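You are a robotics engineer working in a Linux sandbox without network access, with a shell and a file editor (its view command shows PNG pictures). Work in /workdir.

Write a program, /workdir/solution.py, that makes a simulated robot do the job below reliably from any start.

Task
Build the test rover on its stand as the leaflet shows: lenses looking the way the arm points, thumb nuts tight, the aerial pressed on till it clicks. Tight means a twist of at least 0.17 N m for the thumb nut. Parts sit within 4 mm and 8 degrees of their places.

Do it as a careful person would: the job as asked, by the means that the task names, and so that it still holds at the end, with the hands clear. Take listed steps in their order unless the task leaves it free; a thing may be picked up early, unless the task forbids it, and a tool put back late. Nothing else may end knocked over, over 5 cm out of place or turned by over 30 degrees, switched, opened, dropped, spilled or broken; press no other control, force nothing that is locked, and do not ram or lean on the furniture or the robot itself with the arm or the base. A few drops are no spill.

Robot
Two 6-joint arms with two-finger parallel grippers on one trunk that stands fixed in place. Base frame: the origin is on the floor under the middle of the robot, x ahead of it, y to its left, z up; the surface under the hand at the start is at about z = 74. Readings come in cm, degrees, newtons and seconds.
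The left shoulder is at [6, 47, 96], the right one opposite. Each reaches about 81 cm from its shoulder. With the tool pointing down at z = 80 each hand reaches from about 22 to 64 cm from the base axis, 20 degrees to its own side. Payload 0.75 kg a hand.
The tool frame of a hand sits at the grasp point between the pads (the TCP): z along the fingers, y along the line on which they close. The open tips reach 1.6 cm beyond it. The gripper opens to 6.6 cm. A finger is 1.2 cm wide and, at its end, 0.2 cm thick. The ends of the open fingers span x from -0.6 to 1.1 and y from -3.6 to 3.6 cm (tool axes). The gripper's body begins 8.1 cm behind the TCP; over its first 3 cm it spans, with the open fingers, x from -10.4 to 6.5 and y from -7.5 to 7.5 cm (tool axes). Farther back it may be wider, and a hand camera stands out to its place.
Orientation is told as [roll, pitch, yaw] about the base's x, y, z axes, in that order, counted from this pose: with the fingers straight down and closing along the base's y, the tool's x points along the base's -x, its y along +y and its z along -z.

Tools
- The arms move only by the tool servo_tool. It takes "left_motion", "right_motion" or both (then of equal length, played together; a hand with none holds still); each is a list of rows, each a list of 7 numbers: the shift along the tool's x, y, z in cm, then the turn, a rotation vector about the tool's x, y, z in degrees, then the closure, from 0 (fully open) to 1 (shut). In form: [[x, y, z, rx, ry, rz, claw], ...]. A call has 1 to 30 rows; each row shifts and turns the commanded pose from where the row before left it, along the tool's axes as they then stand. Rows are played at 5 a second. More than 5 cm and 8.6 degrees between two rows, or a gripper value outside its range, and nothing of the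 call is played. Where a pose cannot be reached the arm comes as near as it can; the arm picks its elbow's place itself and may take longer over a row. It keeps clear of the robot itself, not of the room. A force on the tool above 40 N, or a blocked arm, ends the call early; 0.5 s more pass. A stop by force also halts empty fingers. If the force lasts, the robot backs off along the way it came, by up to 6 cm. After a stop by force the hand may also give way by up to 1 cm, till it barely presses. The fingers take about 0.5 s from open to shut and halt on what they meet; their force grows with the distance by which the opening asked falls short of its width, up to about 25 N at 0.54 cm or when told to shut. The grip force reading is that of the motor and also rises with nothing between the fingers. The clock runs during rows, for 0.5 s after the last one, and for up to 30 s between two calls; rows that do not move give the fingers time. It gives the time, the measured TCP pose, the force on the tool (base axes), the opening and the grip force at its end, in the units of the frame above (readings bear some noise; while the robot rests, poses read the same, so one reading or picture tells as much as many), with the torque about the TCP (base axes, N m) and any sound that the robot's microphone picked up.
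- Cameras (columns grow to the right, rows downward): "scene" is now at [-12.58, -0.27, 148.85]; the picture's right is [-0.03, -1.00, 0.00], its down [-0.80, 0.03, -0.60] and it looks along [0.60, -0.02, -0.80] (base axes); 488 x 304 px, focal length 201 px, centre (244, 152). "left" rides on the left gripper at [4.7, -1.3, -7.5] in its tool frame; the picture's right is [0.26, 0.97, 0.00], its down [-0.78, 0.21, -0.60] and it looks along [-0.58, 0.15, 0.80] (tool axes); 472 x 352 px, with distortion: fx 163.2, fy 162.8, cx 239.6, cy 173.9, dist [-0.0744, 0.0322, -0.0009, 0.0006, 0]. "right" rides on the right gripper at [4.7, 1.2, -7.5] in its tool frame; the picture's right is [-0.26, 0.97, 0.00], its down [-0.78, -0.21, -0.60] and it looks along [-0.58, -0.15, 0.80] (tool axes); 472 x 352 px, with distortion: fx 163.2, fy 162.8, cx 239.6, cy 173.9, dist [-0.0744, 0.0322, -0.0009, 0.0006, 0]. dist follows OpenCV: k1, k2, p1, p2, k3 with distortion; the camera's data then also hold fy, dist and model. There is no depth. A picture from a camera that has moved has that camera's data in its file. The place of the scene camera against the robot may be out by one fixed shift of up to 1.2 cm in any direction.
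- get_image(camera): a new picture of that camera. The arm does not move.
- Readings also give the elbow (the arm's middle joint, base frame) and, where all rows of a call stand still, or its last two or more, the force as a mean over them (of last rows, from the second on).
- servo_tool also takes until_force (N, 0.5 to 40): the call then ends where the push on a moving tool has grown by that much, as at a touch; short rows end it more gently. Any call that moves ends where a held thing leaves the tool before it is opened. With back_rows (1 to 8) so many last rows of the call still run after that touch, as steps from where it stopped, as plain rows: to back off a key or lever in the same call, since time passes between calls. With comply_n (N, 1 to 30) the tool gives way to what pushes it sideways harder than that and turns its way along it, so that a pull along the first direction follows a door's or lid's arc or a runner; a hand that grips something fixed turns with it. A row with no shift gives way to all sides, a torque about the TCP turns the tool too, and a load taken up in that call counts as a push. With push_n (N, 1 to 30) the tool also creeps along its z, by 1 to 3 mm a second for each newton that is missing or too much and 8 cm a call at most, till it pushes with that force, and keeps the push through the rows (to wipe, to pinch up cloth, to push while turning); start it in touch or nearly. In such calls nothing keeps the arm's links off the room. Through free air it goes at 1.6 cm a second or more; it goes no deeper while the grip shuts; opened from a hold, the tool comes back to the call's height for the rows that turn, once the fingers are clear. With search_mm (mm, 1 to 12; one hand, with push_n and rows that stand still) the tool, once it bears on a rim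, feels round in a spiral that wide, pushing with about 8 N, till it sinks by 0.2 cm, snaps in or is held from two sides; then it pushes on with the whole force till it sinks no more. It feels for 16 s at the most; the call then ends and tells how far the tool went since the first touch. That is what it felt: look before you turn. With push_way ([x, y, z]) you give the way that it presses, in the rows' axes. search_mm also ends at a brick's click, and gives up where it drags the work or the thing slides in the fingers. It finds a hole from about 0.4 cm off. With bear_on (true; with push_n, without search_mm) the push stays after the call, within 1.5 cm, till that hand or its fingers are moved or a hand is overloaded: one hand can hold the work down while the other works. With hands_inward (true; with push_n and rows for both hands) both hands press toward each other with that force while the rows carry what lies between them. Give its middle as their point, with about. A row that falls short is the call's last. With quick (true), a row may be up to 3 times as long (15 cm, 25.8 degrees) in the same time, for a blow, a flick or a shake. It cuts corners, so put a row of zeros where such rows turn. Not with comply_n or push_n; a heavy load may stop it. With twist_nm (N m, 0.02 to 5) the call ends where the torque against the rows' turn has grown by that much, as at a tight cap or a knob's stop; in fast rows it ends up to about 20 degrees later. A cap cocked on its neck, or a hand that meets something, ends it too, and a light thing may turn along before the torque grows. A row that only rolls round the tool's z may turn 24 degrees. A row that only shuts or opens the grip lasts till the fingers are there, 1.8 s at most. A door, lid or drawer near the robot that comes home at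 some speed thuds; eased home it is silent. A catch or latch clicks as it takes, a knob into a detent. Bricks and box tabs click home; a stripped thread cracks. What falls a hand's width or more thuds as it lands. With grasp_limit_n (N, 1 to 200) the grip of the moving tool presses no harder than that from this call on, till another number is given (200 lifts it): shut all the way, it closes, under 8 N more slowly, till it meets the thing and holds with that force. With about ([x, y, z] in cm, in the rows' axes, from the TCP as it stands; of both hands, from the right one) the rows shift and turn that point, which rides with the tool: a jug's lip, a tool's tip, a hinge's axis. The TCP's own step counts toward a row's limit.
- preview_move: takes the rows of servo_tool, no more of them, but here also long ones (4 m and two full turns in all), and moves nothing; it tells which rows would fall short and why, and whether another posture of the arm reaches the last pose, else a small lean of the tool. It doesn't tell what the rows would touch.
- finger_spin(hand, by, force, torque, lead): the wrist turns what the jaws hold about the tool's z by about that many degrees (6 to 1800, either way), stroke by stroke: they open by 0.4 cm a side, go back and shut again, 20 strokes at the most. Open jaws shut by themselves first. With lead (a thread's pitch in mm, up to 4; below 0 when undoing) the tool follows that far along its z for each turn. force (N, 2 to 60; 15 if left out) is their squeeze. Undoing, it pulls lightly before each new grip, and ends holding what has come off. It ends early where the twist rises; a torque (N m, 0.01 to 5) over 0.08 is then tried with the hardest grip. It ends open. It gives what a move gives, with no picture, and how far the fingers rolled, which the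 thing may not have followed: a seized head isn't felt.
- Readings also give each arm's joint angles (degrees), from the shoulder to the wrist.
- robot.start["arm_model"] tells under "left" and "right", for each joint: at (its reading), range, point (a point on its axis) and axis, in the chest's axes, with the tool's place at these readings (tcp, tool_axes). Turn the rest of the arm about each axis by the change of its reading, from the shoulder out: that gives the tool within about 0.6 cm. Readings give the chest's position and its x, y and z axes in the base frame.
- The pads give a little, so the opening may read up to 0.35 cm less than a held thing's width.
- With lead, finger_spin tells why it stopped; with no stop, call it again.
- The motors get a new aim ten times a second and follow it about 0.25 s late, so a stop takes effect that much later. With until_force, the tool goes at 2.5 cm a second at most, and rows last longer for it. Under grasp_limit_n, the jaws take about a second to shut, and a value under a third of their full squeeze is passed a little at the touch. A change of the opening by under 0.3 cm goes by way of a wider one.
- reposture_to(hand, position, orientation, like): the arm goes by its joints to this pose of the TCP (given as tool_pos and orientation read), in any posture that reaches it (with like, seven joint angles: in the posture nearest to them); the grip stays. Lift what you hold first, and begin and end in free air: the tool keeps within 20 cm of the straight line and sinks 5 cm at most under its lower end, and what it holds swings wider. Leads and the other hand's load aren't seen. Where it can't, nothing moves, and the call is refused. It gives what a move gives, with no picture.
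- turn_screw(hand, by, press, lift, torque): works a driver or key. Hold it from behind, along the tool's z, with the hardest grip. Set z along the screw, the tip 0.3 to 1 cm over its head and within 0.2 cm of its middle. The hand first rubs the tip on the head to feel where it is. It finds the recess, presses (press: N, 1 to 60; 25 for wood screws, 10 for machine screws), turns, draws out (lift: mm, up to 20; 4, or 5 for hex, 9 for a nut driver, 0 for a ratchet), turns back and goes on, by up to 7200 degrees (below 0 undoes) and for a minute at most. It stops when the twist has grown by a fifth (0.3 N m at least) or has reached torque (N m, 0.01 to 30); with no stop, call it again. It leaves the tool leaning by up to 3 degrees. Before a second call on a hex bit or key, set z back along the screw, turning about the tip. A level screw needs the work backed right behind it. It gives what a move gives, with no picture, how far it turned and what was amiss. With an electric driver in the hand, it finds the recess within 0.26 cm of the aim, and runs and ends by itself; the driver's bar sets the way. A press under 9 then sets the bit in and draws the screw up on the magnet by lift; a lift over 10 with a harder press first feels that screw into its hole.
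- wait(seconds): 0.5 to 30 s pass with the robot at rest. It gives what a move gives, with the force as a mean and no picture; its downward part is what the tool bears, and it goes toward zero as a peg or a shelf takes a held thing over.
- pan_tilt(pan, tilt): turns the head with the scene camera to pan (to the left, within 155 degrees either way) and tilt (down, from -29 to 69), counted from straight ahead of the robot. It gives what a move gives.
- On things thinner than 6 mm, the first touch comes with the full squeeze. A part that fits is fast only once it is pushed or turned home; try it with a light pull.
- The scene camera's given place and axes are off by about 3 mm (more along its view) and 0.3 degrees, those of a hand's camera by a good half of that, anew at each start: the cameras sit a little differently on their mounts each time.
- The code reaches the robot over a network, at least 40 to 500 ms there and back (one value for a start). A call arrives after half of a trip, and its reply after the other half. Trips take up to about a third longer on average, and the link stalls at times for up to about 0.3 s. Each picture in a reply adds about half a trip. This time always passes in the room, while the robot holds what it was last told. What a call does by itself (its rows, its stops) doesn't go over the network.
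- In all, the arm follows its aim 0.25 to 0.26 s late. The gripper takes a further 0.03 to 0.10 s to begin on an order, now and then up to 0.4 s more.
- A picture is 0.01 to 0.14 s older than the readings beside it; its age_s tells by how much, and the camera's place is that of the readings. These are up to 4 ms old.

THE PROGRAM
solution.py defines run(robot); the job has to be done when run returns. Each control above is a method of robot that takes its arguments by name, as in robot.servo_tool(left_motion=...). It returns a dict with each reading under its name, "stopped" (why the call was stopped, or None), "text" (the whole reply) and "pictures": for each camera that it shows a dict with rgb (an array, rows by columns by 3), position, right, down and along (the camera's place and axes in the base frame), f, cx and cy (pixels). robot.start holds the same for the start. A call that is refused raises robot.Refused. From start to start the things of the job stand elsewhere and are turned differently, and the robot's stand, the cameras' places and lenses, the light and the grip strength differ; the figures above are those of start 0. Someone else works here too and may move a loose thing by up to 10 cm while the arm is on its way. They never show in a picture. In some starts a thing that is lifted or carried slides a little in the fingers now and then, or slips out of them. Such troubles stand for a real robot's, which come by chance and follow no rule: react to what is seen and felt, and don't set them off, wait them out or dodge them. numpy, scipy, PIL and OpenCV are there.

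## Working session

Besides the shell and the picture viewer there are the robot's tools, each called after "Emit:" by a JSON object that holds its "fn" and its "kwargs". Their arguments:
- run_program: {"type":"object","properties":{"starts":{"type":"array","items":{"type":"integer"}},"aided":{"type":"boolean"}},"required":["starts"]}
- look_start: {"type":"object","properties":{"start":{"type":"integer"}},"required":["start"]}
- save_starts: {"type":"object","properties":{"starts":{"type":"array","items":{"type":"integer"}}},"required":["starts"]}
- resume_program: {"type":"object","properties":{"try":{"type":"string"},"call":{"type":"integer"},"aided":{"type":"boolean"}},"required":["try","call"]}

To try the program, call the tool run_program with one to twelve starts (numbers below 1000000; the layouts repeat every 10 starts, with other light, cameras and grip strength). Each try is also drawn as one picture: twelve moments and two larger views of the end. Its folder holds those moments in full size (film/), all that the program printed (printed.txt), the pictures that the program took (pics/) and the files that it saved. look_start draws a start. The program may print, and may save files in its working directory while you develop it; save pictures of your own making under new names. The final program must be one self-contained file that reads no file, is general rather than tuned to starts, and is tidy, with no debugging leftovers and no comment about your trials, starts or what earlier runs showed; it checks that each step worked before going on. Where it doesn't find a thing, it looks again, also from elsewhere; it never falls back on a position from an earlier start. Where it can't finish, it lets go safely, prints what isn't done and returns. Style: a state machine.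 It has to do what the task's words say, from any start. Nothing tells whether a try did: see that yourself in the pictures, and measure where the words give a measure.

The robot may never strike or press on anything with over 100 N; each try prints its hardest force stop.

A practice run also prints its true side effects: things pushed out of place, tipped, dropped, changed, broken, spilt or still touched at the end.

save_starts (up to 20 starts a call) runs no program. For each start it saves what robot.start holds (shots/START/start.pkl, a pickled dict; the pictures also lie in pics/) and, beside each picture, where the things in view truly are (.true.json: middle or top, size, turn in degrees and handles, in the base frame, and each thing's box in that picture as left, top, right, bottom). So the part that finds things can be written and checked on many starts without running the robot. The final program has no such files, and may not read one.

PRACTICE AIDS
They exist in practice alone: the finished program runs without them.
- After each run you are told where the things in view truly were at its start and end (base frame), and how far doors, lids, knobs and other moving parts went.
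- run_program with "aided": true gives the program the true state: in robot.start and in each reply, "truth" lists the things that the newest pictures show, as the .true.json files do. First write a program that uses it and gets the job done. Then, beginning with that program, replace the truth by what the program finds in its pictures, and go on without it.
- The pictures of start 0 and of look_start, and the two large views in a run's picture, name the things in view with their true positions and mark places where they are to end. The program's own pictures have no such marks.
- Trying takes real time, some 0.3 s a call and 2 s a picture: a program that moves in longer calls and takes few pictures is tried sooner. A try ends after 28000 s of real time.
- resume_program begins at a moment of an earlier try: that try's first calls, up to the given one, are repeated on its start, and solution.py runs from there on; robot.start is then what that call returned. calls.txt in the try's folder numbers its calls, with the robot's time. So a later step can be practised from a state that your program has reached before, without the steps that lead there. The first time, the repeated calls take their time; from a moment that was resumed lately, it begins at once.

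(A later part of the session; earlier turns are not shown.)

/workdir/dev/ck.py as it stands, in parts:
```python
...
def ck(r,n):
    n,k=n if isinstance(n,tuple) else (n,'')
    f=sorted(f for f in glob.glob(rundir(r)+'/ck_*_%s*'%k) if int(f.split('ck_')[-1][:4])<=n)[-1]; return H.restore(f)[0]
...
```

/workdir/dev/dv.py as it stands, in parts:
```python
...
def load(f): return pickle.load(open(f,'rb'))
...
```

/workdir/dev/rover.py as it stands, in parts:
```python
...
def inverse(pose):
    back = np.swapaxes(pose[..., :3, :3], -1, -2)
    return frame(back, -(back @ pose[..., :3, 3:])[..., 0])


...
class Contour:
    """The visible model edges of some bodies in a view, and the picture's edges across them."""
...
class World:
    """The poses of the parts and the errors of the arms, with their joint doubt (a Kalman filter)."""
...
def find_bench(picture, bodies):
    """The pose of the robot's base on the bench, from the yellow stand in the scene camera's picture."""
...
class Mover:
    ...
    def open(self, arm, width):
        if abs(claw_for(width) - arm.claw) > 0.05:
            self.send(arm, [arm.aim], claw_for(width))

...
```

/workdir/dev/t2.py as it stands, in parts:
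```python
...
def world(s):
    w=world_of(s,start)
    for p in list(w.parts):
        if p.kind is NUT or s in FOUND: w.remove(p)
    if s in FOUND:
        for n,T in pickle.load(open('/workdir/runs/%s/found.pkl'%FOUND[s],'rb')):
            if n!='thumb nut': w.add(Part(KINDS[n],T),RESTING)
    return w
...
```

```bash
cd /workdir/dev; ls ../runs/039_start132/pics | head; cat > t4.py <<'E'
from ck import *
import json
for r in ['039_start131','039_start132','039_start134','039_start138','038_start129']:
    b=ck(r,60); a=b.world.arms[0]; base=a.root@inverse(a.shoulder); B=inverse(base); print(r,B[:3,3].round(2),np.degrees(np.arctan2(B[1,0],B[0,0])).round(2))
E
./py t4.py; ls ../runs/039_start132 | grep -v "^ck_\|^p[0-9]"
```

```text
000_left.json
000_left.png
000_right.json
000_right.png
000_scene.json
000_scene.png
001_left.json
001_left.png
002_right.json
002_right.png
039_start131 [56.08  4.45 75.35] -0.03
039_start132 [57.54 -0.15 75.46] -0.35
039_start134 [ 57.01 -26.78  74.47] -0.22
039_start138 [50.55 -0.36 74.95] 0.22
calls.txt
film
film.png
moves.pkl
pics
printed.txt
solution.pyTraceback (most recent call last):
  File "/workdir/dev/t4.py", line 4, in <module>
    b=ck(r,60); a=b.world.arms[0]; base=a.root@inverse(a.shoulder); B=inverse(base); print(r,B[:3,3].round(2),np.degrees(np.arctan2(B[1,0],B[0,0])).round(2))
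  File "/workdir/dev/ck.py", line 5, in ck
    f=sorted(f for f in glob.glob(rundir(r)+'/ck_*_%s*'%k) if int(f.split('ck_')[-1][:4])<=n)[-1]; return H.restore(f)[0]
      ~~~~~~~~~~~~~~~~~~~~~~~~~~~~~~~~~~~~~~~~~~~~~~~~~~~~~~~~~~~~~~~~~~~~~~~~~~~~~~~~~~~~~~~^^^^
IndexError: list index out of range
```

Emit:
{"fn": "save_starts", "kwargs": {"starts": [132,129,142,152,162,172,139,149,140,141,143,144,145,146,147,148,150,155,157,156]}}

```text
shots/132: start.pkl, pics/000_scene.true.json, pics/000_right.true.json, pics/000_left.true.json
shots/129: start.pkl, pics/000_scene.true.json, pics/000_right.true.json, pics/000_left.true.json
shots/142: start.pkl, pics/000_scene.true.json, pics/000_right.true.json, pics/000_left.true.json
shots/152: start.pkl, pics/000_scene.true.json, pics/000_right.true.json, pics/000_left.true.json
shots/162: start.pkl, pics/000_scene.true.json, pics/000_right.true.json, pics/000_left.true.json
shots/172: start.pkl, pics/000_scene.true.json, pics/000_right.true.json, pics/000_left.true.json
shots/139: start.pkl, pics/000_scene.true.json, pics/000_right.true.json, pics/000_left.true.json
shots/149: start.pkl, pics/000_scene.true.json, pics/000_right.true.json, pics/000_left.true.json
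shots/140: start.pkl, pics/000_scene.true.json, pics/000_right.true.json, pics/000_left.true.json
shots/141: start.pkl, pics/000_scene.true.json, pics/000_right.true.json, pics/000_left.true.json
shots/143: start.pkl, pics/000_scene.true.json, pics/000_right.true.json, pics/000_left.true.json
shots/144: start.pkl, pics/000_scene.true.json, pics/000_right.true.json, pics/000_left.true.json
shots/145: start.pkl, pics/000_scene.true.json, pics/000_right.true.json, pics/000_left.true.json
shots/146: start.pkl, pics/000_scene.true.json, pics/000_right.true.json, pics/000_left.true.json
shots/147: start.pkl, pics/000_scene.true.json, pics/000_right.true.json, pics/000_left.true.json
shots/148: start.pkl, pics/000_scene.true.json, pics/000_right.true.json, pics/000_left.true.json
shots/150: start.pkl, pics/000_scene.true.json, pics/000_right.true.json, pics/000_left.true.json
shots/155: start.pkl, pics/000_scene.true.json, pics/000_right.true.json, pics/000_left.true.json
shots/157: start.pkl, pics/000_scene.true.json, pics/000_right.true.json, pics/000_left.true.json
shots/156: start.pkl, pics/000_scene.true.json, pics/000_right.true.json, pics/000_left.true.json
```

```bash
cd /workdir/dev; cat > t4.py <<'E'
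from ck import *
O={0:(56,-16.3),5:(56,-16.3),7:(56,-16.3),1:(56,3.7),2:(56,-6.3),9:(56,-6.3),4:(56,-26.3),3:(51,-1.3),6:(51,-1.3),8:(51,-1.3)}
import time
fixed=World([]).fixed
bk=Contour.backing
for d in sorted(glob.glob('/workdir/shots/*'),key=lambda d:int(d.split('/')[-1])):
    s=int(d.split('/')[-1]); st=load(d+'/start.pkl'); L=[]
    def b(self,body=None):
        r=bk(self,body); L.append(round(float(r[0]),2)); return r
    Contour.backing=b
    t=time.time(); base=find_bench(st['pictures']['scene'],fixed)
    B=inverse(base) if base is not None else np.eye(4); print(s,(B[:3,3]-(*O[s%10],75)).round(1),np.degrees(np.arctan2(B[1,0],B[0,0])).round(1),L,'%.1f'%(time.time()-t))
E
./py t4.py; python3 -c "
from PIL import Image
a=Image.open('/workdir/shots/132/pics/000_scene.png'); a.resize((976,608)).save('/workdir/tmp/a.png')"
```

```text
0 [ 0.3 -0.6  0.2] -0.2 [0.87, 0.91, 0.87, 0.92, 0.87, 0.92] 0.7
1 [1.  1.  0.3] 0.1 [0.87, 0.89, 0.87, 0.89, 0.87, 0.89] 0.8
2 [-0.1  0.5 -0.6] 0.4 [0.79, 0.71, 0.8, 0.71, 0.8, 0.71] 0.9
3 [-0.4  0.2 -0.3] 0.2 [0.91, 0.93, 0.92, 0.93, 0.91, 0.93] 1.1
4 [-0.6 -0.5 -0.2] -0.4 [0.9, 0.92, 0.9, 0.93, 0.89, 0.92] 0.5
5 [ 1.   0.4 -0.3] 0.2 [0.82, 0.87, 0.82, 0.85, 0.82, 0.85] 0.5
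6 [ 1.2  0.6 -0.9] 0.1 [0.85, 0.84, 0.85, 0.83, 0.85, 0.84] 0.5
7 [ 0.5  0.1 -0.2] 0.1 [0.82, 0.94, 0.82, 0.94, 0.83, 0.95] 0.5
8 [ 0.3  0.2 -0.3] 0.0 [0.88, 0.86, 0.88, 0.85, 0.88, 0.86] 0.5
9 [ 1.   0.2 -0.7] 0.2 [0.85, 0.91, 0.86, 0.91, 0.85, 0.91] 0.6
10 [ 0.7  1.1 -0.5] 0.1 [0.77, 0.92, 0.77, 0.92, 0.78, 0.92] 0.5
11 [ 0.9 -0.5  0.1] -0.1 [0.88, 0.91, 0.88, 0.91, 0.88, 0.91] 0.6
12 [ 1.1 -0.1 -0.5] 0.3 [0.86, 0.81, 0.86, 0.82, 0.87, 0.82] 0.6
13 [ 0.8  0.5 -0.2] 0.2 [0.91, 0.93, 0.9, 0.93, 0.91, 0.92] 0.7
14 [1.1 0.2 0.4] 0.0 [0.91, 0.94, 0.91, 0.95, 0.92, 0.95] 0.5
15 [-0.2 -0.5 -0.6] -0.2 [0.84, 0.6, 0.84, 0.61, 0.84, 0.6] 0.6
16 [ 0.9  1.2 -0.1] 0.1 [0.84, 0.88, 0.84, 0.88, 0.84, 0.88] 0.6
17 [ 1.  -0.   0.6] -0.0 [0.81, 0.91, 0.81, 0.91, 0.81, 0.91] 0.5
18 [1.1 0.2 0. ] 0.1 [0.83, 0.81, 0.82, 0.81, 0.82, 0.79] 0.5
19 [ 0.7  0.8 -0.1] 0.4 [0.87, 0.91, 0.87, 0.92, 0.87, 0.91] 0.5
23 [ 0.3 -0.4 -0.6] -0.1 [0.91, 0.93, 0.91, 0.93, 0.91, 0.94] 0.7
28 [ 1.1 -0.8  0.1] 0.4 [0.88, 0.89, 0.88, 0.9, 0.89, 0.9] 0.7
33 [ 0.3 -0.1 -0.1] -0.1 [0.8, 0.88, 0.81, 0.88, 0.81, 0.88] 0.7
38 [ 0.5 -0.5 -0.1] -0.0 [0.84, 0.83, 0.84, 0.83, 0.84, 0.83] 1.2
43 [ 0.5 -0.  -0. ] 0.2 [0.88, 0.92, 0.87, 0.92, 0.88, 0.92] 0.5
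48 [-0.2  0.3  0.1] 0.0 [0.87, 0.78, 0.87, 0.77, 0.88, 0.77] 0.5
53 [ 0.8  0.7 -0.5] -0.0 [0.87, 0.94, 0.87, 0.94, 0.87, 0.95] 0.5
58 [ 0.9 -0.4 -0.6] 0.1 [0.87, 0.88, 0.87, 0.87, 0.87, 0.88] 0.7
63 [-0.3  0.2 -0.2] -0.0 [0.91, 0.91, 0.9, 0.9, 0.91, 0.92] 0.6
68 [0.5 0.6 0.3] 0.0 [0.79, 0.77, 0.79, 0.76, 0.8, 0.76] 0.5
73 [-0.2  0.7  0.1] 0.2 [0.85, 0.88, 0.85, 0.87, 0.84, 0.87] 0.6
78 [ 0.1 -0.4 -1.1] -0.3 [0.84, 0.85, 0.82, 0.85, 0.84, 0.85] 0.5
129 [ 0.1  0.4 -0.3] -0.3 [0.78, 0.9, 0.78, 0.88, 0.78, 0.88] 0.5
132 [1.5 6.2 0.5] -0.3 [0.65, 0.54, 0.62, 0.52, 0.62, 0.54] 0.6
139 [-0.1 -0.2 -0.2] 0.1 [0.88, 0.81, 0.88, 0.81, 0.88, 0.81] 0.6
140 [-0.1 -0.1  0. ] -0.2 [0.81, 0.92, 0.81, 0.92, 0.8, 0.92] 1.0
141 [-0.2 -0.4 -0.5] -0.1 [0.81, 0.9, 0.81, 0.88, 0.81, 0.88] 0.7
142 [0.3 0.5 0.1] 0.0 [0.78, 0.73, 0.78, 0.72, 0.77, 0.72] 0.5
143 [ 0.9  0.7 -0.4] 0.0 [0.87, 0.9, 0.86, 0.89, 0.87, 0.9] 0.5
144 [ 1.   0.1 -0. ] -0.0 [0.92, 0.95, 0.93, 0.95, 0.92, 0.94] 0.6
145 [ 0.6 -0.5  0.5] -0.2 [0.81, 0.86, 0.8, 0.84, 0.81, 0.85] 0.6
146 [-0.6  0.8  0.2] -0.1 [0.87, 0.91, 0.87, 0.91, 0.87, 0.9] 0.6
147 [-0.5  0.3 -0.7] 0.1 [0.83, 0.97, 0.83, 0.97, 0.82, 0.98] 0.6
148 [-0.2  0.4  0.1] 0.0 [0.84, 0.83, 0.84, 0.83, 0.84, 0.83] 0.4
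149 [ 0.1 -0.3 -0. ] 0.0 [0.79, 0.71, 0.8, 0.71, 0.8, 0.7] 0.4
150 [0.7 0.1 0. ] -0.3 [0.83, 0.93, 0.85, 0.93, 0.84, 0.93] 0.4
152 [ 0.7 -0.2 -0.6] 0.2 [0.81, 0.68, 0.81, 0.67, 0.81, 0.66] 0.6
155 [39.3 98.4 -1. ] 1.1 [0.5, 0.58, 0.52, 0.6, 0.5, 0.59] 0.4
156 [-0.2  0.6 -0.2] 0.2 [0.87, 0.92, 0.87, 0.93, 0.87, 0.93] 0.5
157 [-0.2  0.5 -0.5] 0.0 [0.84, 0.94, 0.84, 0.95, 0.84, 0.95] 0.7
162 [ 0.3 -0.  -0.2] 0.1 [0.8, 0.68, 0.8, 0.68, 0.8, 0.68] 0.6
172 [ 0.7  0.2 -0.1] -0.0 [0.61, 0.44, 0.62, 0.43, 0.43, 0.52, 0.82, 0.73, 0.82, 0.73, 0.82, 0.72] 1.1
1020 [ 0.6 -0.1 -0.7] 0.0 [0.87, 0.94, 0.87, 0.94, 0.87, 0.94] 0.5
54321 [ 0.3  0.2 -0.7] 0.0 [0.88, 0.9, 0.88, 0.88, 0.88, 0.89] 0.5
```

View /workdir/tmp/a.png

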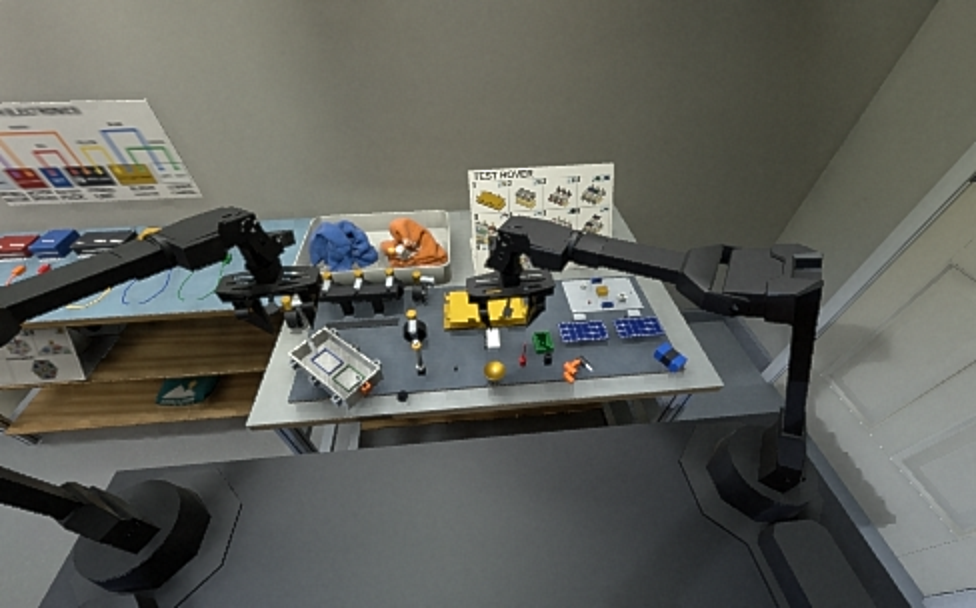

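```bash
cd /workdir/dev; for s in 131 134 138; do echo "=== $s"; ./l2 039s$s 0 3000 | grep -E "NUT at|RAKE|HAND_OVER|SET_DOWN|sink|SEATED|REVIEW" | awk '/sink/{n++;next} {printf "%s (sinks %d)\n",$0,n; n=0}' | cut -c1-110 | sed 's/(-\?[0-9.]*, -\?[0-9.]*)//' | paste - - | cut -c1-230; done
```

```text
=== 131
55 SET_DOWN wheel leg aside None (sinks 0)	101 SET_DOWN dish aside  (sinks 2)
149 RAKE mast rake  (sinks 2)	171 SET_DOWN mast aside  (sinks 0)
242 SEATED? chassis [-.1 -.2 .1 .01 -.01 .03] (sinks 4)	259 SET_DOWN wheel leg  (sinks 0)
346 HAND_OVER wheel leg  (sinks 6)	362 HAND_OVER wheel leg  (sinks 0)
407 SEATED? wheel leg [-.3 1.4 -0. .01 .03 .09] (sinks 2)	464 SEATED? wheel leg [-.9 1.7 -.4 .06 -.03 .05] (sinks 3)
512 SEATED? wheel leg [.9 1.2 .1 -.01 -.03 .05] (sinks 3)	565 SEATED? wheel leg [.5 -1.2 -.2 .02 -.05 -.09] (sinks 3)
615 SEATED? wheel leg [.6 -1.4 -0. -0. -.04 -.03] (sinks 3)	673 SEATED? wheel leg [.6 -1.6 .3 -.02 -.03 -.01] (sinks 3)
689 HAND_OVER battery  (sinks 0)	731 SEATED? battery [-.1 .2 -.2 -.01 -0. -.02] (sinks 2)
773 SEATED? computer [1.7 -1.3 -.9 .08 .11 .08] (sinks 2)	792 HAND_OVER coring arm  (sinks 0)
841 SEATED? coring arm [2.6 -.5 .8 -.12 -.02 .24] (sinks 2)	841 REVIEW None  (sinks 0)
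863 HAND_OVER deck  (sinks 0)	881 HAND_OVER deck  (sinks 0)
882 HAND_OVER deck  (sinks 0)	928 SEATED? deck [.2 .4 .3 -.06 -.12 .04] (sinks 2)
986 SEATED? thumb nut [-.9 .5 -0. .02 -.04 .51] (sinks 3)	1130 NUT at [-.02 -.02 .02] 2214 3 True (sinks 0)
1175 SEATED? thumb nut [-.3 .1 -0. .1 -.01 .56] (sinks 2)	1325 NUT at [-0. -.03 -0.] 2430 3 True (sinks 0)
1341 HAND_OVER solar wing  (sinks 0)	1357 HAND_OVER solar wing  (sinks 0)
1373 HAND_OVER solar wing  (sinks 0)	1487 SEATED? solar wing [-.4 3.4 -.6 .13 -.05 -0.] (sinks 8)
1539 SEATED? solar wing [-.3 -2.8 -.2 -.06 .03 .06] (sinks 3)	1582 SEATED? red aerial [-.1 .3 -0. .01 -.03 .09] (sinks 2)
1627 SEATED? dish [-.9 -.9 0. .09 -.06 .02] (sinks 2)	1675 SEATED? mast [0. -.3 -.1 .03 -.03 -.02] (sinks 2)
1713 SEATED? camera head [.5 -1.6 -.1 -.05 .1 -.01] (sinks 2)	1713 REVIEW None  (sinks 0)
=== 134
56 SET_DOWN computer aside  (sinks 0)	89 SET_DOWN coring arm aside  (sinks 1)
119 SET_DOWN camera head aside  (sinks 1)	162 SET_DOWN thumb nut aside  (sinks 2)
220 SEATED? chassis [-0. -.3 .1 -.11 .03 .09] (sinks 3)	239 HAND_OVER wheel leg  (sinks 0)
251 HAND_OVER wheel leg  (sinks 0)	296 SEATED? wheel leg [1.5 -1.8 1.8 -.03 .09 .03] (sinks 2)
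313 SET_DOWN wheel leg  (sinks 0)	345 HAND_OVER wheel leg  (sinks 1)
410 SEATED? wheel leg [-.3 1.7 -0. -.03 .04 .16] (sinks 4)	428 HAND_OVER wheel leg  (sinks 0)
445 SET_DOWN wheel leg  (sinks 0)	480 HAND_OVER wheel leg  (sinks 1)
545 SEATED? wheel leg [-.6 1.9 -.2 .01 .02 .22] (sinks 4)	584 SEATED? wheel leg [-0. 2.4 .6 -.09 -.04 .16] (sinks 2)
628 SEATED? wheel leg [0. -2.7 .3 -.06 .05 .16] (sinks 2)	724 SEATED? wheel leg [-.2 -1.2 -.1 -.01 .02 .12] (sinks 8)
767 SEATED? battery [.8 -.8 .1 .06 .1 -.03] (sinks 2)	817 SEATED? computer [2.1 1.7 1.1 -.1 .01 -.04] (sinks 2)
835 SET_DOWN coring arm  (sinks 0)	898 SEATED? coring arm [.9 2.6 1. .15 .03 -.07] (sinks 4)
898 REVIEW None  (sinks 0)	945 SEATED? deck [-.1 .3 .1 .09 -.11 .08] (sinks 2)
987 SEATED? thumb nut [.5 .2 0. .04 -.01 .54] (sinks 2)	1068 NUT at [.03 -.01 -.13] 2232 3 True (sinks 0)
1108 SEATED? thumb nut [1. -1. -0. .01 .04 .4] (sinks 2)	1212 NUT at [.01 .02 -.06] 2730 3 True (sinks 0)
1268 SEATED? solar wing [.4 3.7 .1 .01 .01 .09] (sinks 3)	1310 SEATED? solar wing [-.2 -4.2 -0. -.06 -0. .15] (sinks 2)
1371 SEATED? dish [-1. 1.3 0. -.09 -.09 -.05] (sinks 3)	1413 SEATED? red aerial [.6 -.1 -0. 0. .05 .03] (sinks 2)
1530 SEATED? mast [.7 .3 .3 .02 .06 -.05] (sinks 8)	1548 SET_DOWN camera head  (sinks 0)
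1627 SEATED? camera head [1.8 -.6 .1 .04 .08 -.04] (sinks 5)	1627 REVIEW None  (sinks 0)
=== 138
59 SET_DOWN wheel leg aside None (sinks 0)	99 SET_DOWN battery aside  (sinks 2)
143 SET_DOWN wheel leg aside  (sinks 1)	199 SET_DOWN dish aside  (sinks 3)
266 SEATED? chassis [-.1 -.2 -.1 -.14 .1 .06] (sinks 3)	282 SET_DOWN wheel leg  (sinks 0)
366 SEATED? wheel leg [1.1 1.4 -.4 -.01 0. .06] (sinks 5)	416 SEATED? wheel leg [-.1 1.3 .4 .04 -.08 .06] (sinks 2)
457 SEATED? wheel leg [2.1 1.2 -.1 .04 -.06 -0.] (sinks 2)	522 SEATED? wheel leg [.5 -2. .1 -.03 -.03 -.04] (sinks 4)
564 SEATED? wheel leg [.3 -1.5 -.1 0. -.07 -.05] (sinks 2)	641 SEATED? wheel leg [-.4 -1.2 -.4 .03 -.04 -.08] (sinks 5)
683 SEATED? computer [1.2 -.8 -.6 -.03 .05 .08] (sinks 2)	732 SEATED? battery [-.4 .4 .1 -.06 -.05 .06] (sinks 3)
766 REVIEW None  (sinks 0)	817 SEATED? deck [-.1 .1 -.1 -.05 -.06 .03] (sinks 2)
872 SEATED? thumb nut [-.2 -.1 0. .03 -.02 .49] (sinks 3)	1013 NUT at [-.03 .04 -.11] 3186 0 True (sinks 0)
1061 SEATED? thumb nut [-.1 .5 -0. .01 .03 .57] (sinks 2)	1174 NUT at [-.02 .02 .04] 2310 3 True (sinks 0)
1219 SEATED? solar wing [.2 3.3 .1 .06 -.03 .07] (sinks 2)	1260 SEATED? solar wing [.1 -4. -0. -.07 0. .12] (sinks 2)
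1313 SEATED? red aerial [.3 -.1 -0. .03 .01 -.08] (sinks 3)	1369 SEATED? mast [-.2 -.7 .5 .04 -.05 -.06] (sinks 3)
1402 SET_DOWN camera head  (sinks 0)	1455 SEATED? camera head [-.7 .5 -0. 0. -.05 -.01] (sinks 3)
1455 REVIEW None  (sinks 0)	
```

```bash
cd /workdir/dev; for s in 131 134 138; do echo "=== $s"; grep -E "stroke|NUT at" ../runs/039_start$s/printed.txt | cut -c1-190 | sed 's/^\[[0-9]* \([0-9]*s\) [0-9]*s\] */\1 /' | awk '{a[NR]=$0} /NUT at/{for(i=NR-9;i<=NR;i++)print a[i]}'; done
```

```text
=== 131
1683s stroke 0 108 19 False [ 0.06 -0.09  0.18] 2.33 [0.27, 0.06, 0.1] 
1694s stroke 0 108 19 False [ 0.03 -0.1   0.06] 2.37 [0.16, 0.02, 0.14] 
1704s stroke 0 108 19 False [ 0.01 -0.12  0.08] 2.33 [0.15, 0.13, 0.13] 
1715s stroke 0 108 19 False [-0.08 -0.1  -0.38] 2.35 [0.15, -0.16, 0.11] 
1726s stroke 0 108 19 False [-0.07 -0.11 -0.41] 2.37 [0.2, 0.05, 0.1] 
1737s stroke 0 108 19 False [-0.08 -0.12 -0.41] 2.33 [0.25, -0.12, 0.23] 
1747s stroke 0 42 19 True [0.05 0.11 0.18] 2.31 [0.04, -0.14, -0.2]  row 7 (right hand): the torque grew by the amount asked; the commanded pose is 
1754s stroke 6 6 19 True [-0.07 -0.06 -0.06] 2.35 [0.08, -0.24, -0.34]  row 3 (right hand): the torque grew by the amount asked; the commanded pose is 
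1761s stroke 12 6 19 True [ 0.08 -0.07 -0.25] 2.33 [-0.06, 0.07, -0.39]  row 3 (right hand): the torque grew by the amount asked; the commanded pose is 
1764s NUT at [-0.02 -0.02  0.02] 2214 3 True
2043s stroke 0 132 24 True [-0.1   0.12 -0.19] 2.33 [-0.02, 0.06, -0.33]  row 18 (left hand): the torque grew by the amount asked; the commanded pose is 
2054s stroke 8 66 24 True [ 0.03  0.18 -0.2 ] 2.35 [0.02, 0.18, -0.23]  row 12 (left hand): the torque grew by the amount asked; the commanded pose is 
2066s stroke 8 90 24 False [ 0.16  0.34 -0.11] 2.35 [0.06, -0.07, 0.19] 
2075s stroke 0 0 24 True [-0.11  0.08 -0.16] 2.37 [-0.07, 0.01, -0.19]  row 3 (left hand): the torque grew by the amount asked; the commanded pose is n
2083s stroke 8 6 24 True [ 0.04  0.1  -0.03] 2.33 [-0.16, -0.06, -0.32]  row 3 (left hand): the torque grew by the amount asked; the commanded pose is n
2092s stroke 16 42 24 False [-0.01  0.22  0.02] 2.35 [0.02, -0.14, 0.22] 
2101s stroke 0 0 24 True [-0.11  0.06 -0.25] 2.37 [-0.03, 0.06, -0.21]  row 3 (left hand): the torque grew by the amount asked; the commanded pose is n
2109s stroke 8 6 24 True [ 0.06  0.07 -0.05] 2.33 [-0.1, -0.09, -0.26]  row 3 (left hand): the torque grew by the amount asked; the commanded pose is n
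2118s stroke 16 18 24 True [-0.01  0.07 -0.15] 2.35 [0.02, 0.09, -0.26]  row 5 (left hand): the torque grew by the amount asked; the commanded pose is n
2122s NUT at [-0.   -0.03 -0.  ] 2430 3 True
=== 134
1374s stroke 0 270 46 False [-0.11  0.18 -0.13] 2.34 [-0.08, 0.24, 0.12] 
1395s stroke 0 270 46 False [-0.09  0.16 -0.  ] 2.34 [-0.05, 0.25, 0.13] 
1413s stroke 0 270 46 False [0.   0.23 0.24] 2.34 [-0.01, 0.03, 0.07] 
1431s stroke 0 270 46 False [-0.03  0.01 -0.4 ] 2.34 [0.12, -0.04, 0.08] 
1450s stroke 0 270 46 False [-0.07  0.09 -0.28] 2.34 [0.01, 0.04, 0.1] 
1469s stroke 0 270 46 False [-0.12  0.24 -0.21] 2.3 [-0.08, 0.2, 0.07] 
1481s stroke 0 42 46 True [ 0.   -0.09 -0.03] 2.34 [0.0, -0.09, -0.21]  row 7 (right hand): the torque grew by the amount asked; the commanded pose is 
1489s stroke 15 18 46 True [-0.1  -0.27 -0.24] 2.37 [0.0, -0.08, -0.15]  row 4 (right hand): the torque grew by the amount asked; the commanded pose is 
1496s stroke 30 12 46 True [-0.2   0.14 -0.16] 2.34 [-0.01, -0.07, -0.2]  row 3 (right hand): the torque grew by the amount asked; the commanded pose is 
1499s NUT at [ 0.03 -0.01 -0.13] 2232 3 True
1679s stroke 0 270 46 False [-0.13  0.08 -0.16] 2.34 [-0.11, -0.02, 0.13] 
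1695s stroke 0 270 46 False [-0.08  0.14 -0.27] 2.34 [-0.06, 0.2, 0.17] 
1717s stroke 0 270 46 False [-0.17 -1.55  0.04] 1.5 [0.08, -0.1, 0.14] 
1727s stroke 0 36 46 True [-0.07  0.1   0.07] 2.37 [-0.01, 0.09, -0.12]  row 7 (right hand): the torque grew by the amount asked; the commanded pose is 
1738s stroke 15 66 46 True [-0.19  0.04  0.01] 2.37 [0.0, -0.02, -0.13]  row 11 (right hand): the torque grew by the amount asked; the commanded pose is
1752s stroke 15 180 46 False [-0.15 -1.46 -0.04] 1.6 [0.06, -0.15, 0.16] 
1761s stroke 0 6 46 True [-0.14  0.01 -0.14] 2.34 [-0.01, 0.07, -0.1]  row 3 (right hand): the torque grew by the amount asked; the commanded pose is 
1768s stroke 15 6 46 True [-0.11 -0.04 -0.04] 2.34 [-0.03, -0.14, -0.14]  row 3 (right hand): the torque grew by the amount asked; the commanded pose is 
1775s stroke 30 6 46 True [ 0.04 -0.    0.01] 2.34 [-0.05, 0.09, -0.09]  row 3 (right hand): the torque grew by the amount asked; the commanded pose is 
1778s NUT at [ 0.01  0.02 -0.06] 2730 3 True
=== 138
1321s stroke 0 6 46 True [-0.17 -0.06 -0.15] 2.35 [0.04, 0.02, -0.15]  row 3 (right hand): the torque grew by the amount asked; the commanded pose is 
1329s stroke 15 6 46 True [-0.11 -0.04 -0.21] 2.35 [-0.05, -0.04, -0.09]  row 3 (right hand): the torque grew by the amount asked; the commanded pose is 
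1340s stroke 30 90 46 False [ 0.36 -0.76 -0.05] 2.3 [-0.01, -0.12, 0.35] 
1349s stroke 0 6 46 True [-0.07  0.02 -0.01] 2.35 [-0.08, 0.08, -0.1]  row 3 (right hand): the torque grew by the amount asked; the commanded pose is 
1357s stroke 15 6 46 True [-0.08  0.01 -0.19] 2.35 [-0.06, -0.01, -0.14]  row 3 (right hand): the torque grew by the amount asked; the commanded pose is 
1369s stroke 30 90 46 False [-0.   -0.01 -0.36] 2.35 [-0.06, 0.1, 0.16] 
1379s stroke 0 42 46 True [-0.1  -0.05 -0.04] 2.38 [0.11, -0.18, -0.14]  row 8 (right hand): the torque grew by the amount asked; the commanded pose is 
1395s stroke 15 180 46 False [ 0.37 -0.85 -0.02] 2.24 [0.15, -0.03, 0.37] 
1404s stroke 23 18 46 True [-0.01  0.08  0.19] 2.35 [-0.11, 0.01, -0.28]  row 6 (right hand): the torque grew by the amount asked; the commanded pose is 
1406s NUT at [-0.03  0.04 -0.11] 3186 0 True
1594s stroke 0 156 27 False [-0.12 -0.12 -0.3 ] 2.35 [0.07, -0.03, 0.11] 
1605s stroke 0 156 27 False [-0.08 -0.04 -0.09] 2.35 [-0.06, -0.04, 0.1] 
1616s stroke 0 156 27 False [-0.15 -0.12  0.09] 2.35 [0.05, 0.08, 0.12] 
1627s stroke 0 156 27 False [-0.18 -0.12 -0.19] 2.4 [0.05, -0.04, 0.07] 
1638s stroke 0 156 27 False [-0.16 -0.11 -0.1 ] 2.4 [-0.07, -0.11, 0.16] 
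1646s stroke 0 24 27 True [-0.01 -0.06  0.13] 2.38 [-0.11, 0.02, -0.17]  row 5 (left hand): the torque grew by the amount asked; the commanded pose is n
1656s stroke 9 60 27 True [ 0.01  0.08 -0.15] 2.38 [0.04, -0.02, -0.16]  row 11 (left hand): the torque grew by the amount asked; the commanded pose is 
1662s stroke 9 0 27 True [-0.08  0.01 -0.17] 2.35 [-0.16, 0.03, -0.15]  row 3 (left hand): the torque grew by the amount asked; the commanded pose is n
1671s stroke 18 42 27 True [ 0.3   0.44 -0.16] 2.35 [0.05, 0.03, -0.16]  row 8 (left hand): the torque grew by the amount asked; the commanded pose is n
1673s NUT at [-0.02  0.02  0.04] 2310 3 True
```

```bash
cd /workdir/dev; cat harness.py | sed -n 1,200p; grep -n "World(\|Arm(" *.py | grep -v "^rover"
```

```text
# development wrapper: logging, truth-based finding, checkpoints
import sys,os,pickle,time,json,glob,traceback; sys.path.insert(0,'/workdir/dev')
from rover import *
import rover
np.set_printoptions(precision=2,suppress=True,linewidth=220)
K={'rover chassis':CHASSIS,'wheel leg':LEG,'rover battery':BATTERY,'rover computer':COMPUTER,'rover deck':DECK,'solar wing':WING,'camera mast':MAST,'camera head':HEAD,'dish aerial':DISH,'coring arm':CORER,'thumb nut':NUT,'whip aerial':WHIP}
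KINDS={k.name:k for k in list(K.values())+[NUT,WHIP]}
T0=time.time(); G={'n':0,'pic':0,'truth':None,'B':None,'t':0}; LOG=[]
def say(*a): print('[%d %ds %ds]'%(G['n'],G['t'],time.time()-T0),*a,flush=True)
class Spy:
    def __init__(s,r): s.r=r; s.start=r.start; s.Refused=r.Refused
    def __getattr__(s,k):
        def f(**a):
            r=getattr(s.r,k)(**a); G['n']+=1; G['t']=r.get('time',G['t'])
            if r.get('truth'):
                old=[t for t in G['truth'] or [] if t['name'] not in [x['name'] for x in r['truth']] or (t['name'] in('wheel leg','solar wing') and t not in r['truth'])]; G['truth']=r['truth']+old[:30]
            if G['t']>G.get('until',9999): raise SystemError
            if k=='get_image': G['last']=r['pictures'][a['camera']]
            if r.get('stopped'): say('STOPPED',r['stopped'])
            odd=[l for l in r['text'].split('\n') if l and not l.startswith(('left_','right_','time','chest','head pan','left joints','right joints','truth','stops so far','stopped in'))]
            if odd and k!='get_image': say('TEXT',odd)
            return r
        return f
def tw(a,b,p): t=twist_between(a,b,p); return np.r_[np.degrees(t[:3]).round(1),t[3:]]
def true_of(part):
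    c=[t for t in G['truth'] or [] if K.get(t['name']) is part.kind]
    if not c or G['B'] is None: return ''
    p=carry(G['B'],part.centre); t=min(c,key=lambda t:norm(t['centre']-p))
    return 'est-true %s yaw %.0f/%.0f tilt %.0f/%.0f'%(p-t['centre'],np.degrees(np.arctan2(part.pose[1,0],part.pose[0,0])),t['yaw'],np.degrees(np.arccos(min(1,part.pose[2,2]))),t['tilt'])
def wrap(cls,name):
    def deco(f):
        old=getattr(cls,name); setattr(cls,name,lambda s,*a,**k:f(old,s,*a,**k))
    return deco
@wrap(Mover,'send')
def _(old,s,arm,aims,*a,**k):
    q0,a0=arm.joints,arm.aim
    try: return old(s,arm,aims,*a,**k)
    finally: LOG.append(dict(n=G['n'],side=arm.side,q0=q0,a0=a0,aims=np.array(aims),q=arm.joints,held=arm.part and arm.part.name,by=sys._getframe(2).f_code.co_name,F=s.reply[arm.side+'_contact_force'],M=s.reply[arm.side+'_moment']))
def force(s,arm): return 'F%s M%s'%(np.round(s.reply[arm.side+'_contact_force']).astype(int),np.array(s.reply[arm.side+'_moment']))
@wrap(Mover,'approach')
def _(old,s,arm,tools):
    try: old(s,arm,tools)
    finally: say('    approach',arm.side[0],'err',tw(tools[-1],arm.tool,tools[-1][:3,3]))
@wrap(Mover,'step')
def _(old,s,arm,t):
    old(s,arm,t); d=G.get('way')
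    if d: G['trail'].append('%d,%d,%d'%tuple((100*(d.part.pose-d.target)[:3,3]).round()))
@wrap(Descent,'sink')
def _(old,s,floor,give):
    G['way'],G['trail']=s,['(%d)'%(100*s.height)]
    try: r=old(s,floor,give)
    finally: G['way']=None
    say('    sink',s.arm.side[0],'to %d,%d'%tuple((100*(s.tool_at(0)-s.target@s.arm.grip)[:2,3]).round()),':',' '.join(G['trail']),'lag %.2f/%.2f'%(s.lag,give),tw(s.target,s.part.pose,EZ)[:3]); return r
@wrap(Mover,'aim_at')
def _(old,s,arm,aim):
    q0,a0=arm.joints,arm.aim
    try: return old(s,arm,aim)
    finally: LOG.append(dict(n=G['n'],side=arm.side,q0=q0,a0=a0,aims=np.array([aim]),q=arm.joints,held=arm.part and arm.part.name,by='aim',F=s.reply[arm.side+'_contact_force'],M=s.reply[arm.side+'_moment']))
def seat_err():
    b=G['builder']
    if not b.part or not b.job: return ''
    e=tw(b.world.nearest_seat(b.job,b.part.pose),b.part.pose,b.part.pose[:3,3]); return 'seat%s'%e if norm(e[3:5])<2 else ''
@wrap(Mover,'wiggle')
def _(old,s,arm,*a): old(s,arm,*a); say('    wiggle',a,force(s,arm),seat_err())
@wrap(Mover,'draw')
def _(old,s,arm,h):
    t,n=arm.tool,G['n']
    try: old(s,arm,h)
    finally: say('    draw',arm.side[0],'%.1f'%h,G['n']-n,(arm.tool-t)[:3,3],force(s,arm))
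@wrap(Mover,'press')
def _(old,s,arm,p,n): old(s,arm,p,n); say('    press',n,force(s,arm),seat_err())
@wrap(Mover,'travel')
def _(old,s,arm,q): old(s,arm,q); say('    travel',arm.side,q.round().astype(int),'dq',arm.joints-q)
OBSERVE=World.observe
@wrap(World,'observe')
def _(old,s,arm,view):
    b=G.get('builder'); part=b and b.part; p0=view.pose; q0=part and part.pose; c=old(s,arm,view); G['pic']+=1
    say('    look',G['pic'],arm.side,'none' if c is None else '%.2f'%c.backing()[0],'cam %.1f %.2f'%(angle_between(p0,view.pose),norm(p0[:3,3]-view.centre)),
        *(['%.2f/%d'%c.backing(part),'moved',tw(q0,part.pose,part.centre),true_of(part)] if part and c and part in c.bodies else []))
    pickle.dump(dict(pic=G['last'],side=arm.side,pose=view.pose,prior=p0,past=np.packbits(view.past_fingers),mount=view.mount,tool=arm.tool,width=arm.width,n=G['n'],truth=G['truth'],B=G['B'],focus=part and part in s.parts and s.parts.index(part),
        parts=[(p.name,p.pose,bool(s.holder(p)),p.job is not None) for p in s.parts]),open('p%03d.pkl'%G['pic'],'wb'))
    return c
@wrap(Planner,'route')
def _(old,s,most=3):
    t=time.time(); c,r=old(s,most)
    if most: say('  route %.1f (%.1fs)'%(c,time.time()-t),[(x.arm.side,float(x.width),'HERE SEAT REST AIR'.split()[x.station.role],'tilt %.0f'%np.degrees(np.arccos(-(x.station.pose@x.grip)[2,2]))) for x in r])
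    return c,r
class P(pickle.Pickler):
    def persistent_id(s,o):
        if isinstance(o,Spy): return ('robot',)
        if isinstance(o,Kind): return ('kind',o.name)
        if isinstance(o,Shape): return ('shape',next((k for k,v in KINDS.items() if v.shape is o),None))
class U(pickle.Unpickler):
    def persistent_load(s,i): return G.get('robot') if i[0]=='robot' else KINDS[i[1]] if i[0]=='kind' else i[1] and KINDS[i[1]].shape
def restore(f):
    b,state,g=U(open(f,'rb')).load(); G.update(g); w=World([],b.world.arms[0].root@inverse(b.world.arms[0].shoulder)); b.world.fixed,b.world.beyond=w.fixed,w.beyond; G['builder']=b
    for o in b.world.parts+[b]:
        if o.job: o.job=min((j for st in LEAFLET for j in st if j.kind is o.job.kind),key=lambda j:abs(j.x-o.job.x)+abs(j.y-o.job.y))
    return b,getattr(b,state)
def watch(b):
    for nm in 'survey choose search inspect plan pick hand_over set_down rake fit tighten click check review recover let_go finish'.split():
        if hasattr(Builder,nm):
            def f(old,s,*a,nm=nm):
                if s.world and not a: P(open('ck_%04d_%s.pkl'%(G['n'],nm),'wb')).dump((s,nm,{k:G[k] for k in('n','pic','B')}))
                say(nm.upper(),s.part and s.part.name,['','aside','rake'][s.purpose],s.job and s.job[2:4],*a)
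                if G.get('stop') and G['stop'](s,nm): return None
                r=old(s,*a)
                if nm=='check' and s.part.job: say('  SEATED?',s.part.name,tw(s.world.nearest_seat(s.job,s.part.pose),s.part.pose,s.part.pose[:3,3]))
                return r
            wrap(Builder,nm)(f)
@wrap(Scout,'admit')
def _(old,s,p,g):
    old(s,p,g); say('  admit',p.name,p.centre.round(1),'%.2f'%g.backing,true_of(p) or 'up %.2f'%p.pose[2,2])
def truth_of(s):
    seen={}
    for c in ['scene','left','right']:
        for t in json.load(open(f'/workdir/shots/{s%10}/pics/000_{c}.true.json'))['things']: seen[(t['name'],tuple(t['centre']))]=t
    return list(seen.values())
def bench_of(s):
    d=[t for t in truth_of(s) if t['name']=='rover deck'][0]['centre']; return shift(d[0]-4.5,d[1]+34,75)
def world_of(s,start):
    Bi=inverse(bench_of(s)); w=World([Arm(h,start,Bi) for h in('left','right')],Bi)
    for t in truth_of(s):
        k=K[t['name']]; w.add(Part(k,Bi@shift(*t['centre'])@turn(EZ,t['yaw'])@turn(EY,t['tilt'])@shift(*-k.shape.middle)),RESTING); w.parts[-1].odd=t['tilt']>0
    return w
def tr(t):
    say('TROUBLE',t,'in',[f.name for f in traceback.extract_tb(t.__traceback__) if 'rover' in f.filename][1:])
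    G['tr']=G.get('tr',0)+1
    if G['tr']>G.get('most',99): raise SystemError
rover.DEV_TROUBLE=tr; rover.DEV_SAY=say
@wrap(Scout,'find_in_hand')
def _(old,s,arm,v):
    g=arm.grip; r=old(s,arm,v); say('    in_hand',r,tw(np.eye(4),inverse(g)@arm.grip,np.zeros(3)),np.array([d[0] for d in DEV[-5:]])); return r
def main(robot,begin=None,resume=None,stop=None):
    G['robot']=spy=Spy(robot); G['stop']=stop; s=int(os.getcwd().split('start')[-1].split('_')[0]); G['B']=bench_of(s); G['s']=s
    watch(None)
    try:
        if resume: b,state=restore(resume)
        else: G['builder']=b=Builder(spy); state=None
        if begin: state=begin(b) or state
        b.run(state or b.survey)
    except Exception: print(traceback.format_exc()[-1500:])
    pickle.dump(LOG,open('moves.pkl','wb')); say('END cpu %.0f'%time.process_time()); print(' '*G.get('pad',3000))
def skipping(skip):
    old=World.open_steps; World.open_steps=lambda s:[st for st in old(s) if not any(st[0] in LEAFLET[i] for i in skip)]
def side_view(b,o,p,elev,dist=13,seen=()):
    C=frame(Rotation.random(9000,random_state=1).as_matrix(),p)@shift(z=-dist)@turn(EX,-18); q=o.solve(C@inverse(o.mount)); d=unit(C[:,:3,3]-p)
    c=strain(q)+abs(q-o.joints).max(1)/100+10*abs(d[:,2]-elev)+sum(4*np.maximum(d@e,0)**2 for e in seen)
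    for i in np.argsort(c)[:300]:
        if np.isfinite(c[i]) and clearance(b.world.obstacles(),*o.balls(q[i],6.6),3)>1.5: b.mover.open(o,6.6); b.mover.travel(o,q[i]); b.mover.look(o); say('SHOWN',G['pic']); return d[i]
def by_truth(b):
    b.world=world_of(G['s'],b.robot.start); b.mover=Mover(b.robot,b.world)
    b.scout=Scout(b.mover)
    for a in b.world.arms: b.mover.look(a)
    return b.choose
def no_tighten():
    def f(old,s): s.part.fast=True; s.part.kind.proud_dev=1; say('(tighten skipped)'); return s.choose
    wrap(Builder,'tighten')(f)
def go_on(n=5):
    old=World.open_steps
    def f(s):
        b=G.get('builder'); held=b and b.world and b.world.holder(b.part)
        return list(filter(None,([j for j in st if not b or b.troubles[j]<n or (held and j==b.job)] for st in old(s))))
    World.open_steps=f; rover.MOST_TROUBLES=n
harness.py:96:    b,state,g=U(open(f,'rb')).load(); G.update(g); w=World([],b.world.arms[0].root@inverse(b.world.arms[0].shoulder)); b.world.fixed,b.world.beyond=w.fixed,w.beyond; G['builder']=b
harness.py:122:    Bi=inverse(bench_of(s)); w=World([Arm(h,start,Bi) for h in('left','right')],Bi)
replay.py:6:    w=World(arms,arms[0].root@inverse(arms[0].shoulder)); out=[]
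see.py:5:W=World([])
t4.py:4:fixed=World([]).fixed
```

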